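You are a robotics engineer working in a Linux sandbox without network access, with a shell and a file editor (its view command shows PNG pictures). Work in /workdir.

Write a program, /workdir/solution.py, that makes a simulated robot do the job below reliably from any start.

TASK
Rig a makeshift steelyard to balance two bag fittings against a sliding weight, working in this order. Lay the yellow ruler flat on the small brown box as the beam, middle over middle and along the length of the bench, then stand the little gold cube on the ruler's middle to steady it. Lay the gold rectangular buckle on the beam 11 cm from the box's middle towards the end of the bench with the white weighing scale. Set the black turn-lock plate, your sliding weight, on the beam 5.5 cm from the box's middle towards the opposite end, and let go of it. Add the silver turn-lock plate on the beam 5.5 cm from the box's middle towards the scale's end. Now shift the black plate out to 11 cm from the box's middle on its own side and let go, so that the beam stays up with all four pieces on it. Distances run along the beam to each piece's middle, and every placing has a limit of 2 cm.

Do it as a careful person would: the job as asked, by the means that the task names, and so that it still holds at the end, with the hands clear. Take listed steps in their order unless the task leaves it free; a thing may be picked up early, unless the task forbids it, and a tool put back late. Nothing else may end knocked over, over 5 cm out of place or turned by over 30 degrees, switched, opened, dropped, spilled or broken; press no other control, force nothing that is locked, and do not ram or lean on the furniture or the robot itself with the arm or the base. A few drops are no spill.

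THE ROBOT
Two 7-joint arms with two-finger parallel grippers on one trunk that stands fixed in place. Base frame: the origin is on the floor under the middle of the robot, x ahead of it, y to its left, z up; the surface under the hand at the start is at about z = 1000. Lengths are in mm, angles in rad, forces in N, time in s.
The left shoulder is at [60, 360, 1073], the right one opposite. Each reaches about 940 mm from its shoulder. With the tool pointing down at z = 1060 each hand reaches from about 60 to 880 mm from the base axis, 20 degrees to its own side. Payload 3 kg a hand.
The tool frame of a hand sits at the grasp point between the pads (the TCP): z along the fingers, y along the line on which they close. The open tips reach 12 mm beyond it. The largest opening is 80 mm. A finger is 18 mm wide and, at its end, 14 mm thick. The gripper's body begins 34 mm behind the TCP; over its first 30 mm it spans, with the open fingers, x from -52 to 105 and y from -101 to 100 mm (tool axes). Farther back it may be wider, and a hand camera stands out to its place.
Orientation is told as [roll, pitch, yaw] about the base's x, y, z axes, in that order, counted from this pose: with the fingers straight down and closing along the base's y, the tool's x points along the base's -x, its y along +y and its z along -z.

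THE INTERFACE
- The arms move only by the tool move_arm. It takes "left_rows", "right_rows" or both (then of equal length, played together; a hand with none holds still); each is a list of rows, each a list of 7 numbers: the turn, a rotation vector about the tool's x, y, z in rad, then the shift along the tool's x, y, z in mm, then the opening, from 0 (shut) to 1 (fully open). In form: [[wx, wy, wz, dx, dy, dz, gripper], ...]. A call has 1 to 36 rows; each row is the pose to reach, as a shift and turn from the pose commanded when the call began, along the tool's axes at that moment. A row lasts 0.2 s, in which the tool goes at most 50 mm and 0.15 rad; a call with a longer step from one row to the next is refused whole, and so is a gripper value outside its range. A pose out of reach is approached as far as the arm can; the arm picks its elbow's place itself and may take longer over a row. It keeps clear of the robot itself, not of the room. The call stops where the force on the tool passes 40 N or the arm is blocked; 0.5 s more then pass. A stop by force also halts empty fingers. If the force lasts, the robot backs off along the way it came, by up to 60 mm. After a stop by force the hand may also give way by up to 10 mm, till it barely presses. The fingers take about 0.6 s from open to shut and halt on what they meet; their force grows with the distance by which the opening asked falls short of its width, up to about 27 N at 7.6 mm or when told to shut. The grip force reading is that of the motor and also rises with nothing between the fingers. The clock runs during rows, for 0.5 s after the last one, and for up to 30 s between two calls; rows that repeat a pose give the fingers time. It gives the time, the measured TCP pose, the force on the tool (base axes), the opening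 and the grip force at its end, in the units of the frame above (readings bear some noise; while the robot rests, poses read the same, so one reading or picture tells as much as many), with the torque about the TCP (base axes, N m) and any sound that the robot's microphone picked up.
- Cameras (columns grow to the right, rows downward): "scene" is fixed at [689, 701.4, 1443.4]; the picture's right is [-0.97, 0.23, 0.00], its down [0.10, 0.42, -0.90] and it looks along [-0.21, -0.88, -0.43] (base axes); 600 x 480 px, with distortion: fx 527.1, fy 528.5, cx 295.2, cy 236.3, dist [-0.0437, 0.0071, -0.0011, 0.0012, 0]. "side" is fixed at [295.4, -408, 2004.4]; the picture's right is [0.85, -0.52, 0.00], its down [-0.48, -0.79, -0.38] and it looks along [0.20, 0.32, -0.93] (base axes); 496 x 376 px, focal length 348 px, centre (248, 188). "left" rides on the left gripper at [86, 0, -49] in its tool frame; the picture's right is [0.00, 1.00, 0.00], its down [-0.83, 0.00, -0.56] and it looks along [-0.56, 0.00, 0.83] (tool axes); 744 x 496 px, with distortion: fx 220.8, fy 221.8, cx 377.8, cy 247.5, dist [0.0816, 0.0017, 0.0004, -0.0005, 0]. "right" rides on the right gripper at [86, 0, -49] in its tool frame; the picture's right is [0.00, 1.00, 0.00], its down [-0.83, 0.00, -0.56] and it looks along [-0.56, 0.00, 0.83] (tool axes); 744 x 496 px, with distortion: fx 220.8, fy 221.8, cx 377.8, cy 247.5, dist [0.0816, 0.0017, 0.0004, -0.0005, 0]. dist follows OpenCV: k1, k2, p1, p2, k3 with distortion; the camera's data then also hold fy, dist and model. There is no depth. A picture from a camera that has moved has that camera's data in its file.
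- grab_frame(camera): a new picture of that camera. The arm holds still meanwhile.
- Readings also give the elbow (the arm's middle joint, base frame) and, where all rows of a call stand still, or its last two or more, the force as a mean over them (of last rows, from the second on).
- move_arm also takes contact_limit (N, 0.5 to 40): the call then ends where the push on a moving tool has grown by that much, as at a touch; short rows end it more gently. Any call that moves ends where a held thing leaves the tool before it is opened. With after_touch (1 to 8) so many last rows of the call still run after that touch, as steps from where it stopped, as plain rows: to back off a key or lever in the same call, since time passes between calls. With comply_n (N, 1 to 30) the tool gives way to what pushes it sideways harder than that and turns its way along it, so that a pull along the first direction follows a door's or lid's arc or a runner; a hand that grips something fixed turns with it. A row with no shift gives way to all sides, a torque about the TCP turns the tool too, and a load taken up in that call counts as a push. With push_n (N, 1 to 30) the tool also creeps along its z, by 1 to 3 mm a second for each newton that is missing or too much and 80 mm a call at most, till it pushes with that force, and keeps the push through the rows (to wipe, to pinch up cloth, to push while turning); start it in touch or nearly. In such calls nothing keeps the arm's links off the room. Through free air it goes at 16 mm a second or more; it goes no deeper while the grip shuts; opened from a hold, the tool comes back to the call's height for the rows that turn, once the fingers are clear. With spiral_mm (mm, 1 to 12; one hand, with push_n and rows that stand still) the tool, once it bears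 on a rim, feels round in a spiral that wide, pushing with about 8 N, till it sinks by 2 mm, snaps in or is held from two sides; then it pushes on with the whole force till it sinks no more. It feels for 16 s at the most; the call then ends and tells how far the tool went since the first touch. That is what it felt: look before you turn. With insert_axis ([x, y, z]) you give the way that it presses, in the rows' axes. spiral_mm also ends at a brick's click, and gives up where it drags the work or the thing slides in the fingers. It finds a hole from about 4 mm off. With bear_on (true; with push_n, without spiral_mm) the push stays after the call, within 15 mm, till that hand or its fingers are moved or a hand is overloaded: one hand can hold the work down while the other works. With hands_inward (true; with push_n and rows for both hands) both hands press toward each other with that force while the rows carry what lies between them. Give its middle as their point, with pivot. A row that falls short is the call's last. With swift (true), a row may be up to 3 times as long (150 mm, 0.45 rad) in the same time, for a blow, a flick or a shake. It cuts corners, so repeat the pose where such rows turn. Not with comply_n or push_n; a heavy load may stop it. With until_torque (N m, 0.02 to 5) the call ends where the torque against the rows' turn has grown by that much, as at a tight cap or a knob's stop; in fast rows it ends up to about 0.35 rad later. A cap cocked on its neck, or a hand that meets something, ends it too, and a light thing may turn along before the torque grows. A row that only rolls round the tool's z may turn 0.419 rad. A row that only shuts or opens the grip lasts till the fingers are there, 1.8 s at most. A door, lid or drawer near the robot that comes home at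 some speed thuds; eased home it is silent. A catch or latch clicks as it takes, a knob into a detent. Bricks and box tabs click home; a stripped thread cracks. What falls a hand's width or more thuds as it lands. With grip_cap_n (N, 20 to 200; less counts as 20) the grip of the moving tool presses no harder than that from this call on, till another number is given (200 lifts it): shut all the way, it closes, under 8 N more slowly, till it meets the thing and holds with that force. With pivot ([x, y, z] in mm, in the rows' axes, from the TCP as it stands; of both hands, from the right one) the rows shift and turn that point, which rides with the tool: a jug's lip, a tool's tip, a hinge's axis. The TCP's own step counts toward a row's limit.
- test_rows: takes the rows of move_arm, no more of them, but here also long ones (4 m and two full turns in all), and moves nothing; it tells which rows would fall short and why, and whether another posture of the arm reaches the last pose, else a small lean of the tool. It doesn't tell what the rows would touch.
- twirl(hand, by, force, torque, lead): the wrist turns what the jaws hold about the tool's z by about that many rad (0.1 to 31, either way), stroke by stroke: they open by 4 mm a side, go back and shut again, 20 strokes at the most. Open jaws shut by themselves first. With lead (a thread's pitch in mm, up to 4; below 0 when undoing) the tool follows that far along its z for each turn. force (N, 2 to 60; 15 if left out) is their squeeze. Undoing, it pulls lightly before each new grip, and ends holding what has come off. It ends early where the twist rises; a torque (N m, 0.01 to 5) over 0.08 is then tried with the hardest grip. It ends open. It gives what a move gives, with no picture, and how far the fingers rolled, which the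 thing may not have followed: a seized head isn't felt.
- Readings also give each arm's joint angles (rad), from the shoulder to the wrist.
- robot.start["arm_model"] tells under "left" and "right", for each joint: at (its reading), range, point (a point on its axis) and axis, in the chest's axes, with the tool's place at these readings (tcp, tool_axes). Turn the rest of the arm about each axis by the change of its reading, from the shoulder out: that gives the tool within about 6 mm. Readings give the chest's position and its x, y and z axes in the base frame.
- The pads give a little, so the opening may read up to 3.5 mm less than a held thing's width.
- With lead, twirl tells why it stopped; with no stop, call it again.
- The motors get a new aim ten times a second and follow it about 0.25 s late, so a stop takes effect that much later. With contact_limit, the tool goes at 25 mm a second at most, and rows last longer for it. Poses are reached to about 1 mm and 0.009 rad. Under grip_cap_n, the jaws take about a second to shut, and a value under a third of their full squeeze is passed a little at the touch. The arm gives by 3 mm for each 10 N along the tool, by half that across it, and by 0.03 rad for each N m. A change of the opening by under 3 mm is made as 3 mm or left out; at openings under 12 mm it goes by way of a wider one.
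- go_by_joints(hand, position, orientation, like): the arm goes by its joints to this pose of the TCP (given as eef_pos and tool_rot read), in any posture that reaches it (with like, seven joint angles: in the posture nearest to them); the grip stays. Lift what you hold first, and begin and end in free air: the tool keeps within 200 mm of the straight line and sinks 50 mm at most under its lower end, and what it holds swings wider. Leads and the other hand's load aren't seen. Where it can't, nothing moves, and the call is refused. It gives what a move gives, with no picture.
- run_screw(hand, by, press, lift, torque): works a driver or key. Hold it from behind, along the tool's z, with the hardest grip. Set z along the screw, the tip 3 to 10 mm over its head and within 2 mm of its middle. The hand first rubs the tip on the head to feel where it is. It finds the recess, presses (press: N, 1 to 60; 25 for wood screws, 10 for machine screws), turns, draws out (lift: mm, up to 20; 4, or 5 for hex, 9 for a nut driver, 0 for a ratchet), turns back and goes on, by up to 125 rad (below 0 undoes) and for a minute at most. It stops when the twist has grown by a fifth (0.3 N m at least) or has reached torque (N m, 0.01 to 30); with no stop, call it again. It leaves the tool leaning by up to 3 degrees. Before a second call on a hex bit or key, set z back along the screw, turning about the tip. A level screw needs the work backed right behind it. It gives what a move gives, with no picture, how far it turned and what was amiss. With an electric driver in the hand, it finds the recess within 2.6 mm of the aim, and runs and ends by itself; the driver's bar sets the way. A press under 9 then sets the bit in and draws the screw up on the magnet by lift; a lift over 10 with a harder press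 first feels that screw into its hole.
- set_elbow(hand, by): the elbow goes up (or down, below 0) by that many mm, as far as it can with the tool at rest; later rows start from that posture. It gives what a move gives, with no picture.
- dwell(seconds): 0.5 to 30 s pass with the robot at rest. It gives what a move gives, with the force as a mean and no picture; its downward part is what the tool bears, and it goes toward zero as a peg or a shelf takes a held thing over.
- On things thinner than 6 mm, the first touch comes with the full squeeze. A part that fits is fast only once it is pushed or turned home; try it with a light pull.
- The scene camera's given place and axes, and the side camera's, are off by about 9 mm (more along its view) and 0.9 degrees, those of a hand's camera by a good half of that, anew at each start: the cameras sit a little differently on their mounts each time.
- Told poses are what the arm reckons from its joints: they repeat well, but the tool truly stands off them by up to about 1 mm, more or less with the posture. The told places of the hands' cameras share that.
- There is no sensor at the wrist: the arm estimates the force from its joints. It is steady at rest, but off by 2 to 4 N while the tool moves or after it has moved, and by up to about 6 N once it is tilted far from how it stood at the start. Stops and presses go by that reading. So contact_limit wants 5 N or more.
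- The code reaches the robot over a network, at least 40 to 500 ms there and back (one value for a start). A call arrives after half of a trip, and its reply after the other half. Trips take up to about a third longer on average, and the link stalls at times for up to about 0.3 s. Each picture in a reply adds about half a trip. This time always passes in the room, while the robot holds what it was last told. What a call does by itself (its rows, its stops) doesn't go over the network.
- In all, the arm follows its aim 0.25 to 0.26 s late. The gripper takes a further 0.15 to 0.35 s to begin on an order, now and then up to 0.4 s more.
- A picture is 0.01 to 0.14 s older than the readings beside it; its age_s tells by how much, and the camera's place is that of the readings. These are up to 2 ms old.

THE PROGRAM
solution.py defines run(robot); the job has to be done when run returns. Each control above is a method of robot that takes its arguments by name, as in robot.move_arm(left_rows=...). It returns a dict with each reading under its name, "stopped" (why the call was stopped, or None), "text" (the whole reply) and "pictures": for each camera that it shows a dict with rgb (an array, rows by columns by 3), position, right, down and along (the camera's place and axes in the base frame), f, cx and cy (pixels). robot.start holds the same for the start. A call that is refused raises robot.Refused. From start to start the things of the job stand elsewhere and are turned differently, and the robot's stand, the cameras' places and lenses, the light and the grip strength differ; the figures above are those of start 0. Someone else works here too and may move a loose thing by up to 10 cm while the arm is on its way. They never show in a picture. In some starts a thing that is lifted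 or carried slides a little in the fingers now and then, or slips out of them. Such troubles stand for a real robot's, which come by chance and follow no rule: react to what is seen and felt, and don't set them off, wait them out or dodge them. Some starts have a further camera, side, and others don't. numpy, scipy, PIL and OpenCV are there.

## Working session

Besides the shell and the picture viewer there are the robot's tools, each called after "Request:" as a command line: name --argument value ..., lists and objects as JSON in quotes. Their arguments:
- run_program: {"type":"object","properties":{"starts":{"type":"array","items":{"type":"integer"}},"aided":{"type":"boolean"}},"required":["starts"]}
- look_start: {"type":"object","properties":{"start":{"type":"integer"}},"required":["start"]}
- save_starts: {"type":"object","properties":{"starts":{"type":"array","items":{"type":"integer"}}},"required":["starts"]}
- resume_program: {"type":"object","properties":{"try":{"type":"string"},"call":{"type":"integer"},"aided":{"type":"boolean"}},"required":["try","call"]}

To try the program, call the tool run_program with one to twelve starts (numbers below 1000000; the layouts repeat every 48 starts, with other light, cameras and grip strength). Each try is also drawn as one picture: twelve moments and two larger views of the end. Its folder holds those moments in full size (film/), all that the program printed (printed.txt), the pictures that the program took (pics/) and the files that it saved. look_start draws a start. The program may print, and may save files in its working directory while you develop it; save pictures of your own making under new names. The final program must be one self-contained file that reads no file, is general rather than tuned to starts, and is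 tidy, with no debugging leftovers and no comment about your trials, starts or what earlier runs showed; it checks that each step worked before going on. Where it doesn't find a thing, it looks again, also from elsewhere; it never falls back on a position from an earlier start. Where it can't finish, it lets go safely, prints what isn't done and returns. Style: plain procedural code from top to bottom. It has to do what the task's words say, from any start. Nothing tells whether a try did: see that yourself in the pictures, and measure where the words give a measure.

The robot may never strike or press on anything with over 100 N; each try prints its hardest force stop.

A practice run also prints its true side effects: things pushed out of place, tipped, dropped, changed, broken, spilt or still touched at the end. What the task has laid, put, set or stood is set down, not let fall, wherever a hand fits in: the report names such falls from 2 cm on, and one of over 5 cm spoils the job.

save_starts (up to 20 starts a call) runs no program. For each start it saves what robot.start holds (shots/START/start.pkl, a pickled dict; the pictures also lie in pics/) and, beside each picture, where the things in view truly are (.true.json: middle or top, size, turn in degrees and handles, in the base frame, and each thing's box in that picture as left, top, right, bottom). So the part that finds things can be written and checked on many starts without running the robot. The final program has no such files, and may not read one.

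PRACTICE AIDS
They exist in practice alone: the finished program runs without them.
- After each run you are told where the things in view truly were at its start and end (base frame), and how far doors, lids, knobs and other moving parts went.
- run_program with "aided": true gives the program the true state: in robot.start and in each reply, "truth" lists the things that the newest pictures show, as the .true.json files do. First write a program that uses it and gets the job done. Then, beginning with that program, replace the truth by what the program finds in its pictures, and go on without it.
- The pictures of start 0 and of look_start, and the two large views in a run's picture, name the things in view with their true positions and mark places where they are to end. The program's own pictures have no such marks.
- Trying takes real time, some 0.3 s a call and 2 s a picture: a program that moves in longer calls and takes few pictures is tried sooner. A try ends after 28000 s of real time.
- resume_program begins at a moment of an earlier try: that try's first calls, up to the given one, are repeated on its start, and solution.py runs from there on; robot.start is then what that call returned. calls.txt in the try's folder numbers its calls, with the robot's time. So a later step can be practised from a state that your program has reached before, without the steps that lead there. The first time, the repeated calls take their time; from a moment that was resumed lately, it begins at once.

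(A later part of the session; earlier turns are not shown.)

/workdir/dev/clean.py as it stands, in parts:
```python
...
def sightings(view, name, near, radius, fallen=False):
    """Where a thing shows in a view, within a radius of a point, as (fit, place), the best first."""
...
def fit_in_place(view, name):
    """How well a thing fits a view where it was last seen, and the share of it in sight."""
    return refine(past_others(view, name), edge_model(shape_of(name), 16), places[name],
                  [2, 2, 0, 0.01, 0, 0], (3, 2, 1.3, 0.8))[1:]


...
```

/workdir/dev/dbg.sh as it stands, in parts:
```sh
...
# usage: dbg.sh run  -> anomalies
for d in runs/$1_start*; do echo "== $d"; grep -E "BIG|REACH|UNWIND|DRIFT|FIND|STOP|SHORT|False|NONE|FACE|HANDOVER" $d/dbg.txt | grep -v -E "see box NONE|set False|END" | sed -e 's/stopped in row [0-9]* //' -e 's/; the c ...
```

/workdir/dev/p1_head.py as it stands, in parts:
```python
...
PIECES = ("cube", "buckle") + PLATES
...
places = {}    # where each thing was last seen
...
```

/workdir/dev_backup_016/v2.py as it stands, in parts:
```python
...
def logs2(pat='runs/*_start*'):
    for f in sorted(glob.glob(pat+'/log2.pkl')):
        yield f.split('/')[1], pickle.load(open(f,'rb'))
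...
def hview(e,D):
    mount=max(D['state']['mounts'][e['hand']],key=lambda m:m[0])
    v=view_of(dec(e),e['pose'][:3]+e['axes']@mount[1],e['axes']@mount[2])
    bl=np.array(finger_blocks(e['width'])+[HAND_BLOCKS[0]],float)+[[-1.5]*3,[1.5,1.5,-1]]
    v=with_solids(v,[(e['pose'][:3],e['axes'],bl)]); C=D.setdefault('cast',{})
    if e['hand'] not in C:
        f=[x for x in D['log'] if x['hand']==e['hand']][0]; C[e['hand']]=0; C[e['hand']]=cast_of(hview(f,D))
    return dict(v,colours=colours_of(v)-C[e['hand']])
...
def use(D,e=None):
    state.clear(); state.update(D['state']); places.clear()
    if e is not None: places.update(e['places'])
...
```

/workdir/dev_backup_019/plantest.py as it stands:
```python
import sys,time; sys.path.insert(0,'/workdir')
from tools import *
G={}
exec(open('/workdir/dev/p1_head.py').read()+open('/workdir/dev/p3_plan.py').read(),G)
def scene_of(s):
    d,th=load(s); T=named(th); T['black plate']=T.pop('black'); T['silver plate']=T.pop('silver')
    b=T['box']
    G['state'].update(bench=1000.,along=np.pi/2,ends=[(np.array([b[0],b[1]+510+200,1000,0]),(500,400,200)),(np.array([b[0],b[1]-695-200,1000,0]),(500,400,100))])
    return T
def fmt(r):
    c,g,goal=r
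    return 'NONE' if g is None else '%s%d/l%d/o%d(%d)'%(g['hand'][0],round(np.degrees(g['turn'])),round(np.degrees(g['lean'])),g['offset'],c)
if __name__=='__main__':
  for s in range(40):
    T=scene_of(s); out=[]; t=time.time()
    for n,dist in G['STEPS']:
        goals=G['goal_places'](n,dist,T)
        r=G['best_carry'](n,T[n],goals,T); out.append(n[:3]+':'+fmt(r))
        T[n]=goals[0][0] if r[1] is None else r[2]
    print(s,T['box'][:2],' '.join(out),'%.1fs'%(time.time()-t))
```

Request:
run_program --starts '[2,5,57,71,13,34]' --aided true

```text
start 2: the program ran to its end; ended at 904 s after 319 calls; force stops 0; side effects: none; picture: runs/024_start2/film.png
truly, at the start (base frame, mm): ruler middle [560.0, -223.0, 1001.0], turned -90.0 degrees; small brown box middle [670.0, -100.0, 1035.0], turned -90.0 degrees; letter die middle [469.0, -205.0, 1011.0], turned -144.0 degrees; buckle middle [625.0, -3.0, 1002.0], turned 113.0 degrees; turn-lock plate middle [590.0, 150.0, 1008.0], turned -90.0 degrees; turn-lock plate middle [510.0, -90.0, 1008.0], turned -90.0 degrees; counting scale tare key middle [553.0, 438.0, 1050.0], slid to -0.0 (shut 0.0, open 2.0); sample key middle [553.0, 466.0, 1050.0], slid to -0.0 (shut 0.0, open 2.0)
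truly, at the end (base frame, mm): ruler middle [672.0, -103.0, 1071.0], turned -90.0 degrees; small brown box middle [670.0, -100.0, 1035.0], turned -90.0 degrees; letter die middle [672.0, -100.0, 1084.0], turned 0.0 degrees; buckle middle [672.0, 11.0, 1075.0], turned 91.0 degrees; turn-lock plate middle [673.0, -211.0, 1081.0], turned -90.0 degrees; turn-lock plate middle [672.0, -45.0, 1081.0], turned -90.0 degrees; counting scale middle [680.0, 570.0, 1040.0], turned -90.0 degrees
truly, parts that move: counting scale tare key slides from 0 (shut) to 2 (open) mm: -0 at the start, -0 to -0 on the way, -0 at the end; sample key slides from 0 (shut) to 2 (open) mm: -0 at the start, -0 to -0 on the way, -0 at the end; counting scale pan slides from -2 (shut) to 12 (open) mm: 0.5 at the start, 0.5 to 0.5 on the way, 0.5 at the end
Done: the beam is up with all four pieces in their places.

start 5: the program ran to its end; ended at 1598 s after 568 calls; force stops 0; side effects: none; picture: runs/024_start5/film.png
truly, at the start (base frame, mm): ruler middle [668.0, -412.0, 1001.0], turned -90.0 degrees; small brown box middle [720.0, 50.0, 1035.0], turned -90.0 degrees; letter die middle [530.0, -81.0, 1011.0], turned 172.0 degrees; buckle middle [689.0, 130.0, 1002.0], turned -179.0 degrees; turn-lock plate middle [640.0, 300.0, 1008.0], turned -90.0 degrees; turn-lock plate middle [560.0, 60.0, 1008.0], turned -90.0 degrees; parcel tape roll middle [670.0, -700.0, 1072.0], turned 91.0 degrees
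truly, at the end (base frame, mm): ruler middle [720.0, 52.0, 1071.0], turned 90.0 degrees; small brown box middle [721.0, 50.0, 1035.0], turned -90.0 degrees; letter die middle [721.0, 51.0, 1084.0], turned 1.0 degrees; buckle middle [719.0, 161.0, 1075.0], turned 91.0 degrees; turn-lock plate middle [723.0, -61.0, 1081.0], turned -90.0 degrees; turn-lock plate middle [720.0, 107.0, 1081.0], turned -89.0 degrees; parcel tape roll middle [670.0, -700.0, 1072.0], turned 91.0 degrees; parcel tape roll middle [670.0, -700.0, 1024.0], turned 37.0 degrees
truly, parts that move: counting scale tare key slides from 0 (shut) to 2 (open) mm: -0 at the start, -0 to -0 on the way, -0 at the end; sample key slides from 0 (shut) to 2 (open) mm: -0 at the start, -0 to -0 on the way, -0 at the end; counting scale pan slides from -2 (shut) to 12 (open) mm: 0.5 at the start, 0.5 to 0.5 on the way, 0.5 at the end
Done: the beam is up with all four pieces in their places.

start 57: the program ran to its end; ended at 966 s after 404 calls; force stops 0; side effects: none; picture: runs/024_start57/film.png
truly, at the start (base frame, mm): ruler middle [606.0, -528.0, 1001.0], turned -90.0 degrees; small brown box middle [670.0, -50.0, 1035.0], turned -90.0 degrees; letter die middle [605.0, -182.0, 1011.0], turned 72.0 degrees; buckle middle [716.0, 146.0, 1002.0], turned 136.0 degrees; turn-lock plate middle [590.0, 200.0, 1008.0], turned -90.0 degrees; turn-lock plate middle [510.0, -40.0, 1008.0], turned -90.0 degrees; counting scale tare key middle [553.0, 488.0, 1050.0], slid to -0.0 (shut 0.0, open 2.0)
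truly, at the end (base frame, mm): ruler middle [669.0, -48.0, 1071.0], turned 90.0 degrees; small brown box middle [670.0, -50.0, 1035.0], turned -90.0 degrees; letter die middle [670.0, -51.0, 1084.0], turned 180.0 degrees; buckle middle [667.0, 60.0, 1075.0], turned 91.0 degrees; turn-lock plate middle [669.0, -160.0, 1081.0], turned -90.0 degrees; turn-lock plate middle [669.0, 3.0, 1081.0], turned -90.0 degrees; parcel tape roll middle [620.0, -800.0, 1072.0], turned 91.0 degrees
truly, parts that move: counting scale tare key slides from 0 (shut) to 2 (open) mm: -0 at the start, -0 to -0 on the way, -0 at the end; counting scale pan slides from -2 (shut) to 12 (open) mm: 0.5 at the start, 0.5 to 0.5 on the way, 0.5 at the end; sample key slides from 0 (shut) to 2 (open) mm: -0 at the start, -0 to -0 on the way, -0 at the end
Done: the beam is up with all four pieces in their places.

start 71: the program ran to its end; ended at 842 s after 354 calls; force stops 1, the hardest at 40 N; side effects: none; picture: runs/024_start71/film.png
truly, at the start (base frame, mm): ruler middle [479.0, -239.0, 1001.0], turned -90.0 degrees; small brown box middle [670.0, 0.0, 1035.0], turned -90.0 degrees; letter die middle [645.0, -339.0, 1011.0], turned 54.0 degrees; buckle middle [594.0, 84.0, 1002.0], turned 66.0 degrees; turn-lock plate middle [590.0, 250.0, 1008.0], turned -90.0 degrees; turn-lock plate middle [510.0, 10.0, 1008.0], turned -90.0 degrees; counting scale tare key middle [553.0, 538.0, 1050.0], slid to -0.0 (shut 0.0, open 2.0); sample key middle [553.0, 566.0, 1050.0], slid to -0.0 (shut 0.0, open 2.0); order sheet middle [970.0, -270.0, 1000.0], its own corners [[892.0, -434.0, 1000.0], [1099.0, -398.0, 1000.0], [1048.0, -106.0, 1000.0], [841.0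, -142.0, 1000.0]], 100% lying open
truly, at the end (base frame, mm): ruler middle [669.0, -3.0, 1071.0], turned 90.0 degrees; small brown box middle [670.0, 0.0, 1035.0], turned -90.0 degrees; letter die middle [670.0, 0.0, 1084.0], turned 180.0 degrees; buckle middle [671.0, 109.0, 1075.0], turned 90.0 degrees; turn-lock plate middle [671.0, -112.0, 1081.0], turned -90.0 degrees; turn-lock plate middle [670.0, 55.0, 1081.0], turned -90.0 degrees; parcel tape roll middle [620.0, -750.0, 1072.0], turned 91.0 degrees; counting scale middle [680.0, 670.0, 1040.0], turned -90.0 degrees; parcel tape roll middle [620.0, -750.0, 1024.0], turned 37.0 degrees
truly, parts that move: counting scale tare key slides from 0 (shut) to 2 (open) mm: -0 at the start, -0 to -0 on the way, -0 at the end; sample key slides from 0 (shut) to 2 (open) mm: -0 at the start, -0 to -0 on the way, -0 at the end; counting scale pan slides from -2 (shut) to 12 (open) mm: 0.5 at the start, 0.5 to 0.5 on the way, 0.5 at the end
Done: the beam is up with all four pieces in their places.

start 13: the program ran to its end; ended at 830 s after 318 calls; force stops 0; side effects: none; picture: runs/024_start13/film.png
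truly, at the start (base frame, mm): ruler middle [750.0, -194.0, 1001.0], turned -90.0 degrees; small brown box middle [620.0, 0.0, 1035.0], turned -90.0 degrees; letter die middle [711.0, -395.0, 1011.0], turned 140.0 degrees; buckle middle [584.0, -95.0, 1002.0], turned -58.0 degrees; turn-lock plate middle [540.0, 250.0, 1008.0], turned -90.0 degrees; turn-lock plate middle [460.0, 10.0, 1008.0], turned -90.0 degrees; counting scale tare key middle [503.0, 538.0, 1050.0], slid to -0.0 (shut 0.0, open 2.0); sample key middle [503.0, 566.0, 1050.0], slid to -0.0 (shut 0.0, open 2.0)
truly, at the end (base frame, mm): ruler middle [620.0, 4.0, 1071.0], turned -90.0 degrees; small brown box middle [620.0, 0.0, 1035.0], turned -90.0 degrees; letter die middle [622.0, 0.0, 1084.0], turned -90.0 degrees; buckle middle [621.0, 110.0, 1075.0], turned -89.0 degrees; turn-lock plate middle [617.0, -111.0, 1081.0], turned -91.0 degrees; turn-lock plate middle [619.0, 55.0, 1081.0], turned -90.0 degrees; counting scale tare key middle [503.0, 538.0, 1050.0], slid to -0.0 (shut 0.0, open 2.0); sample key middle [503.0, 566.0, 1050.0], slid to -0.0 (shut 0.0, open 2.0); eyelet box middle [685.0, 650.0, 1170.0], turned -87.0 degrees; zip stop box middle [685.0, 650.0, 1126.0], turned -93.0 degrees; counting scale pan middle [658.0, 670.0, 1099.0], slid to 0.5 (shut -2.0, open 12.0); parcel tape roll middle [570.0, -750.0, 1072.0], turned 91.0 degrees; counting scale middle [630.0, 670.0, 1040.0], turned -90.0 degrees; parcel tape roll middle [570.0, -750.0, 1024.0], turned 37.0 degrees; parcel tape roll middle [721.0, -721.0, 1072.0], turned -71.0 degrees
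truly, parts that move: counting scale tare key slides from 0 (shut) to 2 (open) mm: -0 at the start, -0 to -0 on the way, -0 at the end; sample key slides from 0 (shut) to 2 (open) mm: -0 at the start, -0 to -0 on the way, -0 at the end; counting scale pan slides from -2 (shut) to 12 (open) mm: 0.5 at the start, 0.5 to 0.5 on the way, 0.5 at the end
Done: the beam is up with all four pieces in their places.

start 34: the program ran to its end; ended at 529 s after 211 calls; force stops 0; side effects: none; picture: runs/024_start34/film.png
truly, at the start (base frame, mm): ruler middle [587.0, -362.0, 1001.0], turned -90.0 degrees; small brown box middle [720.0, -50.0, 1035.0], turned -90.0 degrees; letter die middle [683.0, -220.0, 1011.0], turned -54.0 degrees; buckle middle [763.0, 222.0, 1002.0], turned -43.0 degrees; turn-lock plate middle [640.0, 200.0, 1008.0], turned -90.0 degrees; turn-lock plate middle [560.0, -40.0, 1008.0], turned -90.0 degrees; counting scale tare key middle [603.0, 488.0, 1050.0], slid to -0.0 (shut 0.0, open 2.0)
truly, at the end (base frame, mm): ruler middle [721.0, -51.0, 1071.0], turned 90.0 degrees; small brown box middle [720.0, -50.0, 1035.0], turned -90.0 degrees; letter die middle [673.0, -49.0, 1011.0], turned -90.0 degrees; buckle middle [763.0, 222.0, 1002.0], turned -43.0 degrees; turn-lock plate middle [640.0, 200.0, 1008.0], turned -90.0 degrees; turn-lock plate middle [560.0, -40.0, 1008.0], turned -90.0 degrees; eyelet box middle [785.0, 600.0, 1170.0], turned -87.0 degrees; counting scale pan middle [758.0, 620.0, 1099.0], slid to 0.5 (shut -2.0, open 12.0); zip stop box middle [785.0, 600.0, 1126.0], turned -93.0 degrees; counting scale middle [730.0, 620.0, 1040.0], turned -90.0 degrees
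truly, parts that move: counting scale tare key slides from 0 (shut) to 2 (open) mm: -0 at the start, -0 to -0 on the way, -0 at the end; sample key slides from 0 (shut) to 2 (open) mm: -0 at the start, -0 to -0 on the way, -0 at the end; counting scale pan slides from -2 (shut) to 12 (open) mm: 0.5 at the start, 0.5 to 0.5 on the way, 0.5 at the end
Not finished, as neither hand can get at the cube. Not done: cube at 0 mm, buckle at 110 mm, black plate at -55 mm, silver plate at 55 mm, black plate at -110 mm
```

```bash
cd /workdir; for s in 5 71 34; do echo == $s; grep -E "PLAN|FACE|HANDOVER|SHORT|STOP|REACH|UNWIND|False|FIND" runs/024_start$s/dbg.txt | sed -e 's/stopped in row [0-9]* //' -e 's/; the commanded.*//' -e 's/  */ /g' | cut -c1-135 | head -90; done
```

```text
== 5
 120.6 FIND cube [ 540. -70. 1010.] true [ 552 -72 1000 90]
 125.8 PLAN 3s ruler 0 -> buckle left turn 90 lean 20 off 0 lift 0 [ 540.5 169.9 1000. 4.7]
 170.1 PLAN 1s ruler 0 -> ruler right turn 180 lean 0 off -20 lift 0 [ 720. 50.2 1070. 4.7]
 232.8 HANDOVER left [ 520. 94. 1174. 1.6 180. 1176. ]
 264.6 PLAN 1s ruler 0 -> ruler left turn 180 lean 0 off 0 lift 0 [ 720.4 50.6 1070. 1.6]
 333.7 HANDOVER right [ 520. -157. 1234. -1.6 1. 1238. ]
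 374.8 FACE tipped True cube (553 -71 1000 y276) err 1 1 0 a3 TILT 90
 374.8 PLAN 31s cube 0 -> cube right turn 180 lean -25 off 0 lift 4 [ 542. -129.8 1010.3 3.1]
 430.3 FIND cube [ 542. -130. 1010.] true [ 557 -130 1000 90]
 446.8 FACE tipped True cube (558 -130 1000 y274) err 1 0 0 a4 TILT 90
 446.8 PLAN 15s cube 0 -> cube right turn 180 lean -25 off 0 lift 4 [ 541.5 -129.4 1010.3 3.1]
 456.1 check False cube moved
 456.1 pick False w 39.7 cube (512 -102 1000 y271) err -1 1 0 a33 TILT 90 BIG
 456.1 FIND cube [ 512. -102. 1000.] true [ 513 -103 1000 90]
 470.2 FACE tipped True cube (504 -97 1000 y271) err 0 1 0 a32 TILT 90 BIG
 470.2 PLAN 28s cube 0 -> cube right turn 180 lean -25 off 0 lift 4 [ 541.5 -279.4 1010.3 3.1]
 498.6 check False cube moved
 502.1 pick False w 39.7 cube (512 -33 1000 y262) err 8 65 0 a24 TILT 90 BIG
 502.1 FIND cube [ 512. -33. 1000.] true [ 504 -98 1000 90]
 516.2 FACE tipped True cube (504 -97 1000 y271) err 0 1 0 a32 TILT 90 BIG
 516.2 PLAN 26s cube 0 -> cube right turn 180 lean -25 off 0 lift 4 [ 541.5 -279.4 1010.3 3.1]
 544.3 check False cube moved
 547.8 pick False w 39.7 cube (511 -32 1000 y268) err 7 66 0 a30 TILT 90 BIG
 547.8 FIND cube [ 511. -32. 1000.] true [ 504 -98 1000 90]
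 561.6 FACE tipped True cube (504 -97 1000 y271) err 0 1 0 a33 TILT 90 BIG
 561.6 PLAN 27s cube 0 -> cube right turn 180 lean -25 off 0 lift 4 [ 541.5 -279.4 1010.3 3.1]
 590.4 check False cube moved
 594.0 pick False w 39.7 cube (514 -35 1000 y261) err 10 63 0 a23 TILT 90 BIG
 594.0 FIND cube [ 514. -35. 1000.] true [ 504 -98 1000 90]
 607.8 FACE tipped True cube (504 -97 1000 y270) err 0 1 0 a32 TILT 90 BIG
 607.8 PLAN 25s cube 0 -> cube right turn 180 lean -25 off 0 lift 4 [ 541.5 -279.4 1010.3 3.1]
 635.4 check False cube moved
 638.9 pick False w 39.7 cube (509 -66 1000 y261) err 5 32 0 a23 TILT 90 BIG
 638.9 FIND cube [ 509. -66. 1000.] true [ 504 -98 1000 90]
 652.4 FACE tipped True cube (504 -97 1000 y271) err 0 1 0 a32 TILT 90 BIG
 652.4 PLAN 30s cube 0 -> cube right turn 180 lean -25 off 0 lift 4 [ 541.5 -279.4 1010.3 3.1]
 681.9 check False cube moved
 685.3 pick False w 39.7 cube (514 -33 1000 y261) err 10 65 0 a22 TILT 90 BIG
 685.3 FIND cube [ 514. -33. 1000.] true [ 504 -98 1000 90]
 699.3 FACE tipped True cube (504 -97 1000 y270) err 0 1 0 a32 TILT 90 BIG
 699.3 PLAN 24s cube 0 -> cube right turn 180 lean -25 off 0 lift 4 [ 541.5 -279.4 1010.3 3.1]
 726.7 check False cube moved
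 730.2 pick False w 39.7 cube (512 -34 1000 y262) err 8 64 0 a24 TILT 90 BIG
 730.2 FIND cube [ 512. -34. 1000.] true [ 504 -98 1000 90]
 744.0 FACE tipped True cube (504 -97 1000 y271) err 0 1 0 a32 TILT 90 BIG
 744.0 PLAN 22s cube 0 -> cube right turn 180 lean -25 off 0 lift 4 [ 541.5 -279.4 1010.3 3.1]
 768.3 check False cube moved
 771.8 pick False w 39.7 cube (513 -37 1000 y261) err 9 61 0 a23 TILT 90 BIG
 771.8 FIND cube [ 513. -37. 1000.] true [ 504 -98 1000 90]
 785.7 FACE tipped True cube (504 -97 1000 y271) err 0 1 0 a33 TILT 90 BIG
 785.7 PLAN 24s cube 0 -> cube right turn 180 lean -25 off 0 lift 4 [ 571.5 -249.4 1010.3 3.1]
 813.3 check False cube moved
 816.8 pick False w 39.7 cube (513 -34 1000 y261) err 9 64 0 a23 TILT 90 BIG
 816.8 FIND cube [ 513. -34. 1000.] true [ 504 -98 1000 90]
 830.7 FACE tipped True cube (505 -97 1000 y271) err 1 1 0 a32 TILT 90 BIG
 830.7 PLAN 22s cube 0 -> cube right turn 180 lean -25 off 0 lift 4 [ 571.5 -249.4 1010.3 3.1]
 856.4 check False cube moved
 859.9 pick False w 39.7 cube (513 -34 1000 y262) err 9 64 0 a23 TILT 90 BIG
 859.9 FIND cube [ 513. -34. 1000.] true [ 504 -98 1000 90]
 873.7 FACE tipped True cube (504 -97 1000 y271) err 0 1 0 a33 TILT 90 BIG
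 873.7 PLAN 25s cube 0 -> cube right turn 180 lean -25 off 0 lift 4 [ 541.5 -279.4 1010.3 3.1]
 902.8 check False cube moved
 906.2 pick False w 39.7 cube (512 -36 1000 y262) err 8 62 0 a24 TILT 90 BIG
 906.2 FIND cube [ 512. -36. 1000.] true [ 504 -98 1000 90]
 920.0 FACE tipped True cube (505 -97 1000 y270) err 1 1 0 a31 TILT 90 BIG
 920.0 PLAN 22s cube 0 -> cube right turn 180 lean -25 off 0 lift 4 [ 571.5 -249.4 1010.3 3.1]
 946.9 check False cube moved
 950.4 pick False w 39.7 cube (510 -60 1000 y261) err 6 38 0 a23 TILT 90 BIG
 950.4 FIND cube [ 510. -60. 1000.] true [ 504 -98 1000 90]
 964.0 FACE tipped True cube (505 -97 1000 y271) err 1 1 0 a32 TILT 90 BIG
 964.0 PLAN 22s cube 0 -> cube right turn 180 lean -25 off 0 lift 4 [ 571.5 -249.4 1010.3 3.1]
 990.0 check False cube moved
 993.6 pick False w 39.7 cube (510 -56 1000 y262) err 6 42 0 a23 TILT 90 BIG
 993.6 FIND cube [ 510. -56. 1000.] true [ 504 -98 1000 90]
1007.2 FACE tipped True cube (504 -97 1000 y271) err 0 1 0 a32 TILT 90 BIG
1007.2 PLAN 22s cube 0 -> cube right turn 180 lean -25 off 0 lift 4 [ 541.5 -279.4 1010.3 3.1]
1032.8 check False cube moved
1036.2 pick False w 39.7 cube (513 -36 1000 y262) err 9 62 0 a23 TILT 90 BIG
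1036.2 FIND cube [ 513. -36. 1000.] true [ 504 -98 1000 90]
1050.0 FACE tipped True cube (504 -97 1000 y271) err 0 1 0 a32 TILT 90 BIG
1050.0 PLAN 22s cube 0 -> cube right turn 180 lean -25 off 0 lift 4 [ 541.5 -279.4 1010.3 3.1]
1076.2 check False cube moved
1079.7 pick False w 39.7 cube (514 7 1000 y268) err 10 105 0 a29 TILT 90 BIG
1079.7 FIND cube [ 514. 7. 1000.] true [ 504 -98 1000 90]
1094.0 FACE tipped True cube (504 -97 1000 y271) err 0 1 0 a33 TILT 90 BIG
1094.0 PLAN 23s cube 0 -> cube right turn 180 lean -25 off 0 lift 4 [ 571.5 -249.4 1010.3 3.1]
1120.6 check False cube moved
1124.3 pick False w 39.7 cube (509 -68 1000 y262) err 5 30 0 a23 TILT 90 BIG
1124.3 FIND cube [ 509. -68. 1000.] true [ 504 -98 1000 90]
1138.0 FACE tipped True cube (505 -97 1000 y271) err 1 1 0 a32 TILT 90 BIG
== 71
 105.9 check False cube moved
 109.7 pick False w 39.8 cube (690 -339 1000 y178) err 51 -6 0 a-2 BIG
 109.7 FIND cube [ 690. -339. 1000.] true [ 639 -333 1000 0]
 142.9 FIND cube [ 609. -393. 1010.] true [ 621 -393 1000 90]
 152.2 PLAN 2s ruler 0 -> ruler right turn 0 lean 0 off 0 lift 0 [ 669. -2.9 1070. 1.6]
 178.2 STOP (right hand): the held thing left the tool
 179.9 TRAVEL SHORT right [ 519. -122.7 1179.2 -1.56 -0. ] [ 518.95 -122.7 1205. -1.57 0. ]
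 179.9 HANDOVER right [ 520. -127. 1000. 1.5 9. 1011. ]
 179.9 set False
 179.9 set False
 183.2 FIND ruler [ 519. -123. 1179.] true [ 523 -127 1000 1]
 203.9 PLAN 2s ruler 0 -> ruler right turn 180 lean 0 off 0 lift 0 [ 669.6 0. 1070. 4.7]
 230.6 STOP (right hand): the force on the tool passed its limit at 40 N (the reading
 238.9 PLAN 2s ruler 0 -> ruler left turn 0 lean 0 off 0 lift 0 [ 670. 0.2 1070. 4.7]
 296.4 FACE tipped True cube (621 -393 1000 y180) err 0 0 0 a1 TILT 90
 296.4 PLAN 18s cube 0 -> cube right turn 180 lean -25 off 0 lift 4 [ 609.8 -391.1 1010.3 3.1]
 309.4 check False cube moved
 313.2 pick False w 40.0 cube (702 -403 1000 y171) err 81 -10 0 a-9 TILT 90 BIG
 313.2 FIND cube [ 702. -403. 1000.] true [ 621 -393 1000 90]
 324.9 FACE tipped True cube (621 -393 1000 y180) err 0 0 0 a1 TILT 90
 324.9 PLAN 10s cube 0 -> cube right turn 180 lean -25 off 0 lift 4 [ 609.8 -391.1 1010.3 3.1]
 355.0 FIND cube [ 610. -391. 1010.] true [ 620 -390 1001 160]
 377.7 FACE tipped True cube (622 -389 1000 y86) err 2 1 -1 a-3 TILT 160
 377.7 PLAN 11s cube 0 -> cube right turn 180 lean -25 off 0 lift 4 [ 610.2 -389.8 1010.3 3.1]
 395.6 STOP (right hand): the held thing left the tool
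 396.9 set False
 396.9 set False
 399.6 FIND cube [ 622. -370. 1062.] true [ 620 -389 1000 180]
 421.7 FACE tipped True cube (621 -384 1000 y86) err 1 5 0 a2 TILT 180
 421.7 PLAN 14s cube 0 -> cube right turn 180 lean -25 off 0 lift 4 [ 610.6 -389.6 1010.3 3.1]
 457.8 FIND cube [ 611. -390. 1010.] true [ 626 -390 1000 90]
 477.9 FACE tipped True cube (627 -389 1000 y270) err 1 1 0 a1 TILT 90
 477.9 PLAN 14s cube 0 -> cube right turn 180 lean -25 off 0 lift 4 [ 610.1 -359.6 1010.3 3.1]
 494.8 STOP (right hand): the held thing left the tool
 496.4 set False
 496.4 set False
 499.2 FIND cube [ 627. -411. 1068.] true [ 628 -405 1000 90]
 521.7 FACE tipped True cube (628 -404 1000 y280) err 0 1 0 a4 TILT 90
 521.7 PLAN 14s cube 0 -> cube right turn 180 lean -25 off 0 lift 4 [ 550.3 -359.8 1010.3 3.1]
 556.7 FIND cube [ 550. -360. 1010.] true [ 564 -360 1000 90]
 576.6 FACE tipped True cube (564 -359 1000 y91) err 0 1 0 a-1 TILT 90
 576.6 PLAN 16s cube 0 -> cube right turn 180 lean -25 off 0 lift 4 [ 550.2 -359.9 1010.3 3.1]
 613.3 FIND cube [ 550. -360. 1010.] true [ 565 -360 1000 0]
 633.1 FACE tipped False cube (566 -359 1000 y270) err 1 1 0 a1
 633.1 PLAN 8s cube 0 -> cube right turn 90 lean 0 off 0 lift 4 [ 670. 0.4 1073. 4.7]
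 658.1 PLAN 1s buckle 110 -> buckle left turn 270 lean -5 off 0 lift 0 [ 670.3 110.2 1073. 1.6]
 685.8 STOP (left hand): the held thing left the tool
 688.3 TRAVEL SHORT left [ 635.6 109.8 1096.5 0.01 -0.08] [ 668.18 110.15 1110.21 0.01 -0.09]
 688.3 set False
 688.3 set False
 691.3 FIND buckle [ 636. 110. 1096.] true [ 603 109 1000 0]
 701.0 PLAN 1s buckle 110 -> buckle left turn 270 lean 0 off -8 lift 0 [ 670.5 109.3 1073. 1.6]
 729.6 PLAN 0s black plate -55 -> black plate left turn 180 lean 0 off 0 lift 7 [ 670.3 -56.1 1073. 1.6]
 761.8 PLAN 0s silver plate 55 -> silver plate left turn 180 lean 0 off 0 lift 7 [ 670.1 54.1 1073. 1.6]
 792.4 PLAN 0s black plate -110 -> black plate right turn 0 lean 0 off 0 lift 7 [ 670.7 -110.9 1073. 1.6]
== 34
 68.5 check False cube moved
 68.5 pick False w 40.0 cube (649 -202 1000 y34) err 7 -4 0 a1 BIG
 68.5 FIND cube [ 649. -202. 1000.] true [ 642 -198 1000 0]
 157.5 FIND cube [ 540. -143. 1010.] true [ 540 -156 1000 90]
 165.1 PLAN 1s ruler 0 -> ruler right turn 180 lean 0 off 0 lift 0 [ 719.7 -52.7 1070. 4.7]
 219.4 HANDOVER left [ 519. 158. 1234. 1.6 180. 1235. ]
 249.0 PLAN 1s ruler 0 -> ruler right turn 0 lean 0 off 0 lift 0 [ 720.7 -49.9 1070. 1.6]
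 268.5 STOP (right hand): the held thing left the tool
 270.8 TRAVEL SHORT right [ 674. -67.5 1093.7 0.86 -0. ] [ 520. -122.3 1205. -1.57 0. ]
 270.8 HANDOVER right [ 688. -65. 1070. -2.1 180. 1071. ]
 270.8 set False
 270.8 set False
 272.9 FIND ruler [ 674. -68. 1094.] true [ 688 -65 1070 180]
 295.1 PLAN 1s ruler 0 -> ruler right turn 0 lean 0 off 0 lift 0 [ 720.3 -49.8 1070. 1.6]
 351.1 HANDOVER left [ 519. 158. 1236. -1.6 1. 1238. ]
 384.6 FACE tipped True cube (539 -156 1000 y271) err -1 0 0 a1 TILT 90
 384.6 PLAN 12s cube 0 -> cube right turn 180 lean -25 off 0 lift 4 [ 539.7 -229.2 1010.3 3.1]
 416.8 FIND cube [ 540. -229. 1010.] true [ 554 -229 1000 0]
 432.6 FACE tipped False cube (554 -229 1000 y93) err 0 0 0 a3
 432.6 PLAN 8s cube 0 -> cube right turn 270 lean 0 off 0 lift 4 [ 720.8 -49.2 1073. 1.6]
 443.2 STOP (right hand): the held thing left the tool
 444.7 TRAVEL SHORT right [ 583. -153. 1047.8 -0. 0. ] [ 720.78 -49.22 1113.5 0.01 0. ]
 444.7 set False
 444.7 set False
 447.2 FIND cube [ 583. -153. 1048.] true [ 564 -204 1000 0]
 461.6 FACE tipped False cube (563 -204 1000 y92) err -1 0 0 a4
 461.6 PLAN 7s cube 0 -> cube right turn 270 lean 0 off 0 lift 4 [ 720.4 -48.9 1073. 1.6]
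 472.1 STOP (right hand): the held thing left the tool
 475.3 TRAVEL SHORT right [ 701.7 -49.3 1100. 0. 0. ] [ 720.35 -48.91 1113.5 0. 0. ]
 475.3 set False
 475.3 set False
 478.3 FIND cube [ 702. -49. 1100.] true [ 673 -49 1000 0]
 490.4 FACE tipped False cube (673 -48 1000 y92) err 0 1 0 a2
 490.4 PLAN 12s cube 0 -> cube right turn 90 lean 20 off 6 lift 4 [ 720.5 -48.9 1073. 1.6]
 502.3 pick False w 39.8 cube (673 -48 1000 y92) err 0 1 0 a2
 502.3 FIND cube [ 673. -48. 1000.] true [ 673 -49 1000 0]
 519.1 FACE tipped False cube (673 -48 1000 y93) err 0 1 0 a4
 519.1 PLAN 13s cube 0 -> None 
```

```bash
cd /workdir; awk '$1>180 && $1<270' runs/024_start71/dbg.txt | cut -c1-200; cat dev/plantest2.py; cat > dev/t22.py <<'EOF'
exec(open('/workdir/dev/v2.py').read())
R=[]
for run,D in logs2('runs/0[12][0-9]_*'):
    if int(run[:3])<16: continue
    L=D['log']
    for i,e in enumerate(L[1:-1],1):
        if e['tag']==['pick_up'] and L[i-1]['tag']==['pick_up'] and np.linalg.norm(e['pose'][:3]-L[i-1]['pose'][:3])<70:
            n=min(e['places'],key=lambda n:np.linalg.norm(e['places'][n][:3]-e['pose'][:3])+(100 if n=='box' else 0)+(0 if (n=='ruler')==(abs(e['width']-51)<1) else 200))
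            if n not in e['truth'] or n=='ruler': continue
            use(D,e); v=hview(e,D); before=places[n]; of,seen=fit_in_place(v,n); s=sightings(v,n,before,130)
            tm=np.linalg.norm(e['truth'][n][:2]-before[:2]); 
            R.append((n,run[1:],i,tm,of,seen,s[0][0] if s else 0,np.linalg.norm(s[0][1][:3]-before[:3]) if s else -1,e['pose'][4]))
pickle.dump(R,open('dev/bottom.pkl','wb'))
f=lambda r:'%s %s #%d true %.0f old %.2f seen %.2f fit %.2f d %.0f lean %.2f'%r
print('moved'); [print(' ',f(r)) for r in R if r[3]>6]
print('false'); [print(' ',f(r)) for r in R if r[3]<=6 and (r[7]>8 or r[7]<0 and r[4]<0.2 and r[5]>0.55)]
for n in PIECES: a=np.sort([r[4] for r in R if r[0]==n and r[3]<=6]); print(n,len(a),a[:8].round(2).tolist(),np.median(a).round(2))
EOF
python dev/t22.py
```

```text
 183.2   FIND ruler [ 519. -123. 1179.] true [ 523 -127 1000    1]
 187.9      #22 see ruler (523 -130 1003 y268 p2 r0) err 0 -3 3 a1 fit 0.76 6.6s
 195.8      #23 see ruler (523 -129 1004 y268 p2 r0) err 0 -2 4 a1 fit 0.73 4.7s
 203.9      #24 see box (670 0 1000 y90) err 0 0 0 a1 fit 0.55 0.3s
 203.9 PLAN 2s ruler 0 -> ruler right turn 180 lean 0 off 0 lift 0 [ 669.6    0.  1070.     4.7]
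 211.0      #25 see ruler (523 -125 1003 y267 p1 r0) err 0 2 3 a0 fit 0.63 0.8s
 220.4      #26 see ruler (523 -118 1003 y267 p0 r0) err 0 9 3 a0 BIG fit 0.55 0.6s
 223.0   pick True w 32.9 h -1.9 ruler (523 -130 1003 y267 p1 r0) err 0 -4 3 a0
 223.0      mark ruler 0.0563
 230.6      #28 see box NONE fit 0.00 0.2s
 230.6    release ruler (670 0 1071 y270) err 1 -4 0 a0 ruler tilt 1.0
 230.6    STOP stopped in row 1 (right hand): the force on the tool passed its limit at 40 N (the reading
 234.1   set True
 238.9      #29 see box (670 0 1000 y90) err 0 0 0 a0 fit 0.55 0.2s
 238.9      #29 see ruler (671 6 1070 y270) err 2 2 0 a0 fit 0.62 0.4s
 238.9 PLAN 2s ruler 0 -> ruler left turn 0 lean 0 off 0 lift 0 [ 670.     0.2 1070.     4.7]
 254.5      #30 see ruler (668 2 1070 y269) err -1 -2 0 a0 fit 0.65 1.0s
 260.6    DRIFT True left [-1.41 -1.16  1.7   0.    0.  ]
 265.6      #31 see ruler NONE fit 0.00 0.9s
 268.7   pick True w 32.9 h 0.6 ruler (668 6 1070 y269) err 0 3 0 a0
 268.7      mark ruler 0.0404
import sys; sys.path.insert(0,'/workdir/dev')
from plantest import *
def setup(s):
    T=scene_of(s); b=T['box']
    G['is_bare']=lambda P: P[:,0].min()>b[0]-200 and P[:,0].max()<b[0]+150 
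    G['places'].clear(); G['places'].update(T)
    return G['places']
def sim(T):
    out=[]
    for n,dist in G['STEPS'][1:5]+G['STEPS'][:1]:
        g,goal,det=G['plan_carry'](n,dist)
        if det:
            out.append('[%s %s->%s]'%(n[:3],fmt((g['cost'],g,0)),(goal-T['box'])[:2].round())); T[n]=goal
    for n,dist in G['STEPS']:
        goals=G['goal_places'](n,dist,T)
        r=G['best_carry'](n,goals,T)
        if r[1] is None or r[1]['cost']>3 or r[0]>30: out.append(n[:3]+':'+fmt(r))
        T[n]=goals[0][0] if r[1] is None else r[2]
    return out
if __name__=='__main__':
  for s in range(40):
    T=setup(s); t=time.time(); out=sim(T)
    print(s,T['box'][:2],' '.join(out),'%.1fs'%(time.time()-t),flush=True)
moved
  silver plate 16_start37 #25 true 66 old 0.02 seen 0.67 fit 0.45 d 69 lean 0.00
  cube 16_start4 #14 true 57 old 0.10 seen 1.00 fit 0.45 d 64 lean -0.18
  cube 19_start34 #30 true 65 old 0.03 seen 1.00 fit 0.62 d 64 lean -0.00
  buckle 19_start59 #9 true 51 old 0.03 seen 1.00 fit 0.00 d -1 lean -0.00
  buckle 19_start68 #21 true 91 old 0.00 seen 1.00 fit 0.54 d 93 lean 0.00
false
  buckle 18_start71 #28 true 1 old 0.12 seen 1.00 fit 0.00 d -1 lean 0.00
  silver plate 19_start53 #31 true 1 old 0.36 seen 0.89 fit 0.39 d 56 lean -0.27
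  cube 20_start3 #14 true 2 old 0.26 seen 1.00 fit 0.44 d 129 lean -0.44
  cube 20_start3 #18 true 4 old 0.29 seen 1.00 fit 0.42 d 55 lean -0.43
  silver plate 20_start71 #77 true 1 old 0.45 seen 0.51 fit 0.39 d 103 lean 0.00
  silver plate 20_start71 #81 true 2 old 0.47 seen 0.54 fit 0.38 d 104 lean 0.00
  silver plate 20_start71 #85 true 1 old 0.47 seen 0.52 fit 0.36 d 103 lean 0.00
  silver plate 20_start71 #101 true 4 old 0.43 seen 0.53 fit 0.38 d 104 lean 0.00
  cube 24_start13 #55 true 4 old 0.23 seen 1.00 fit 0.36 d 17 lean -0.44
  cube 24_start2 #35 true 1 old 0.19 seen 1.00 fit 0.00 d -1 lean -0.44
  cube 24_start5 #42 true 2 old 0.26 seen 1.00 fit 0.43 d 64 lean -0.44
  cube 24_start5 #48 true 1 old 0.28 seen 1.00 fit 0.44 d 65 lean -0.43
  cube 24_start5 #54 true 2 old 0.27 seen 1.00 fit 0.50 d 62 lean -0.43
  cube 24_start5 #60 true 1 old 0.37 seen 1.00 fit 0.50 d 31 lean -0.43
  cube 24_start5 #66 true 1 old 0.27 seen 1.00 fit 0.47 d 64 lean -0.44
  cube 24_start5 #72 true 1 old 0.28 seen 1.00 fit 0.47 d 63 lean -0.43
  cube 24_start5 #78 true 1 old 0.31 seen 1.00 fit 0.52 d 61 lean -0.43
  cube 24_start5 #84 true 2 old 0.26 seen 1.00 fit 0.52 d 63 lean -0.43
  cube 24_start5 #90 true 1 old 0.27 seen 1.00 fit 0.50 d 63 lean -0.44
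  cube 24_start5 #96 true 2 old 0.33 seen 1.00 fit 0.50 d 61 lean -0.43
  cube 24_start5 #102 true 1 old 0.36 seen 1.00 fit 0.52 d 37 lean -0.43
  cube 24_start5 #108 true 2 old 0.30 seen 1.00 fit 0.52 d 40 lean -0.44
  cube 24_start5 #114 true 1 old 0.24 seen 1.00 fit 0.51 d 62 lean -0.43
  cube 24_start5 #120 true 1 old 0.27 seen 1.00 fit 0.44 d 104 lean -0.44
  cube 24_start5 #126 true 1 old 0.33 seen 1.00 fit 0.52 d 29 lean -0.44
  cube 24_start5 #132 true 1 old 0.22 seen 1.00 fit 0.52 d 62 lean -0.44
  cube 24_start5 #138 true 1 old 0.41 seen 1.00 fit 0.51 d 31 lean -0.44
  cube 24_start5 #144 true 1 old 0.22 seen 1.00 fit 0.52 d 62 lean -0.43
  cube 24_start5 #150 true 1 old 0.33 seen 1.00 fit 0.52 d 61 lean -0.44
  cube 24_start5 #156 true 1 old 0.20 seen 1.00 fit 0.52 d 62 lean -0.43
  cube 24_start71 #11 true 1 old 0.19 seen 1.00 fit 0.40 d 52 lean -0.44
  cube 24_start71 #38 true 0 old 0.41 seen 1.00 fit 0.42 d 81 lean -0.44
cube 200 [0.19, 0.19, 0.2, 0.22, 0.22, 0.23, 0.24, 0.26] 0.45
buckle 86 [0.0, 0.0, 0.0, 0.12, 0.25, 0.41, 0.44, 0.45] 0.63
black plate 122 [0.21, 0.28, 0.28, 0.28, 0.29, 0.3, 0.3, 0.3] 0.41
silver plate 92 [0.24, 0.28, 0.3, 0.31, 0.31, 0.31, 0.31, 0.32] 0.4
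```

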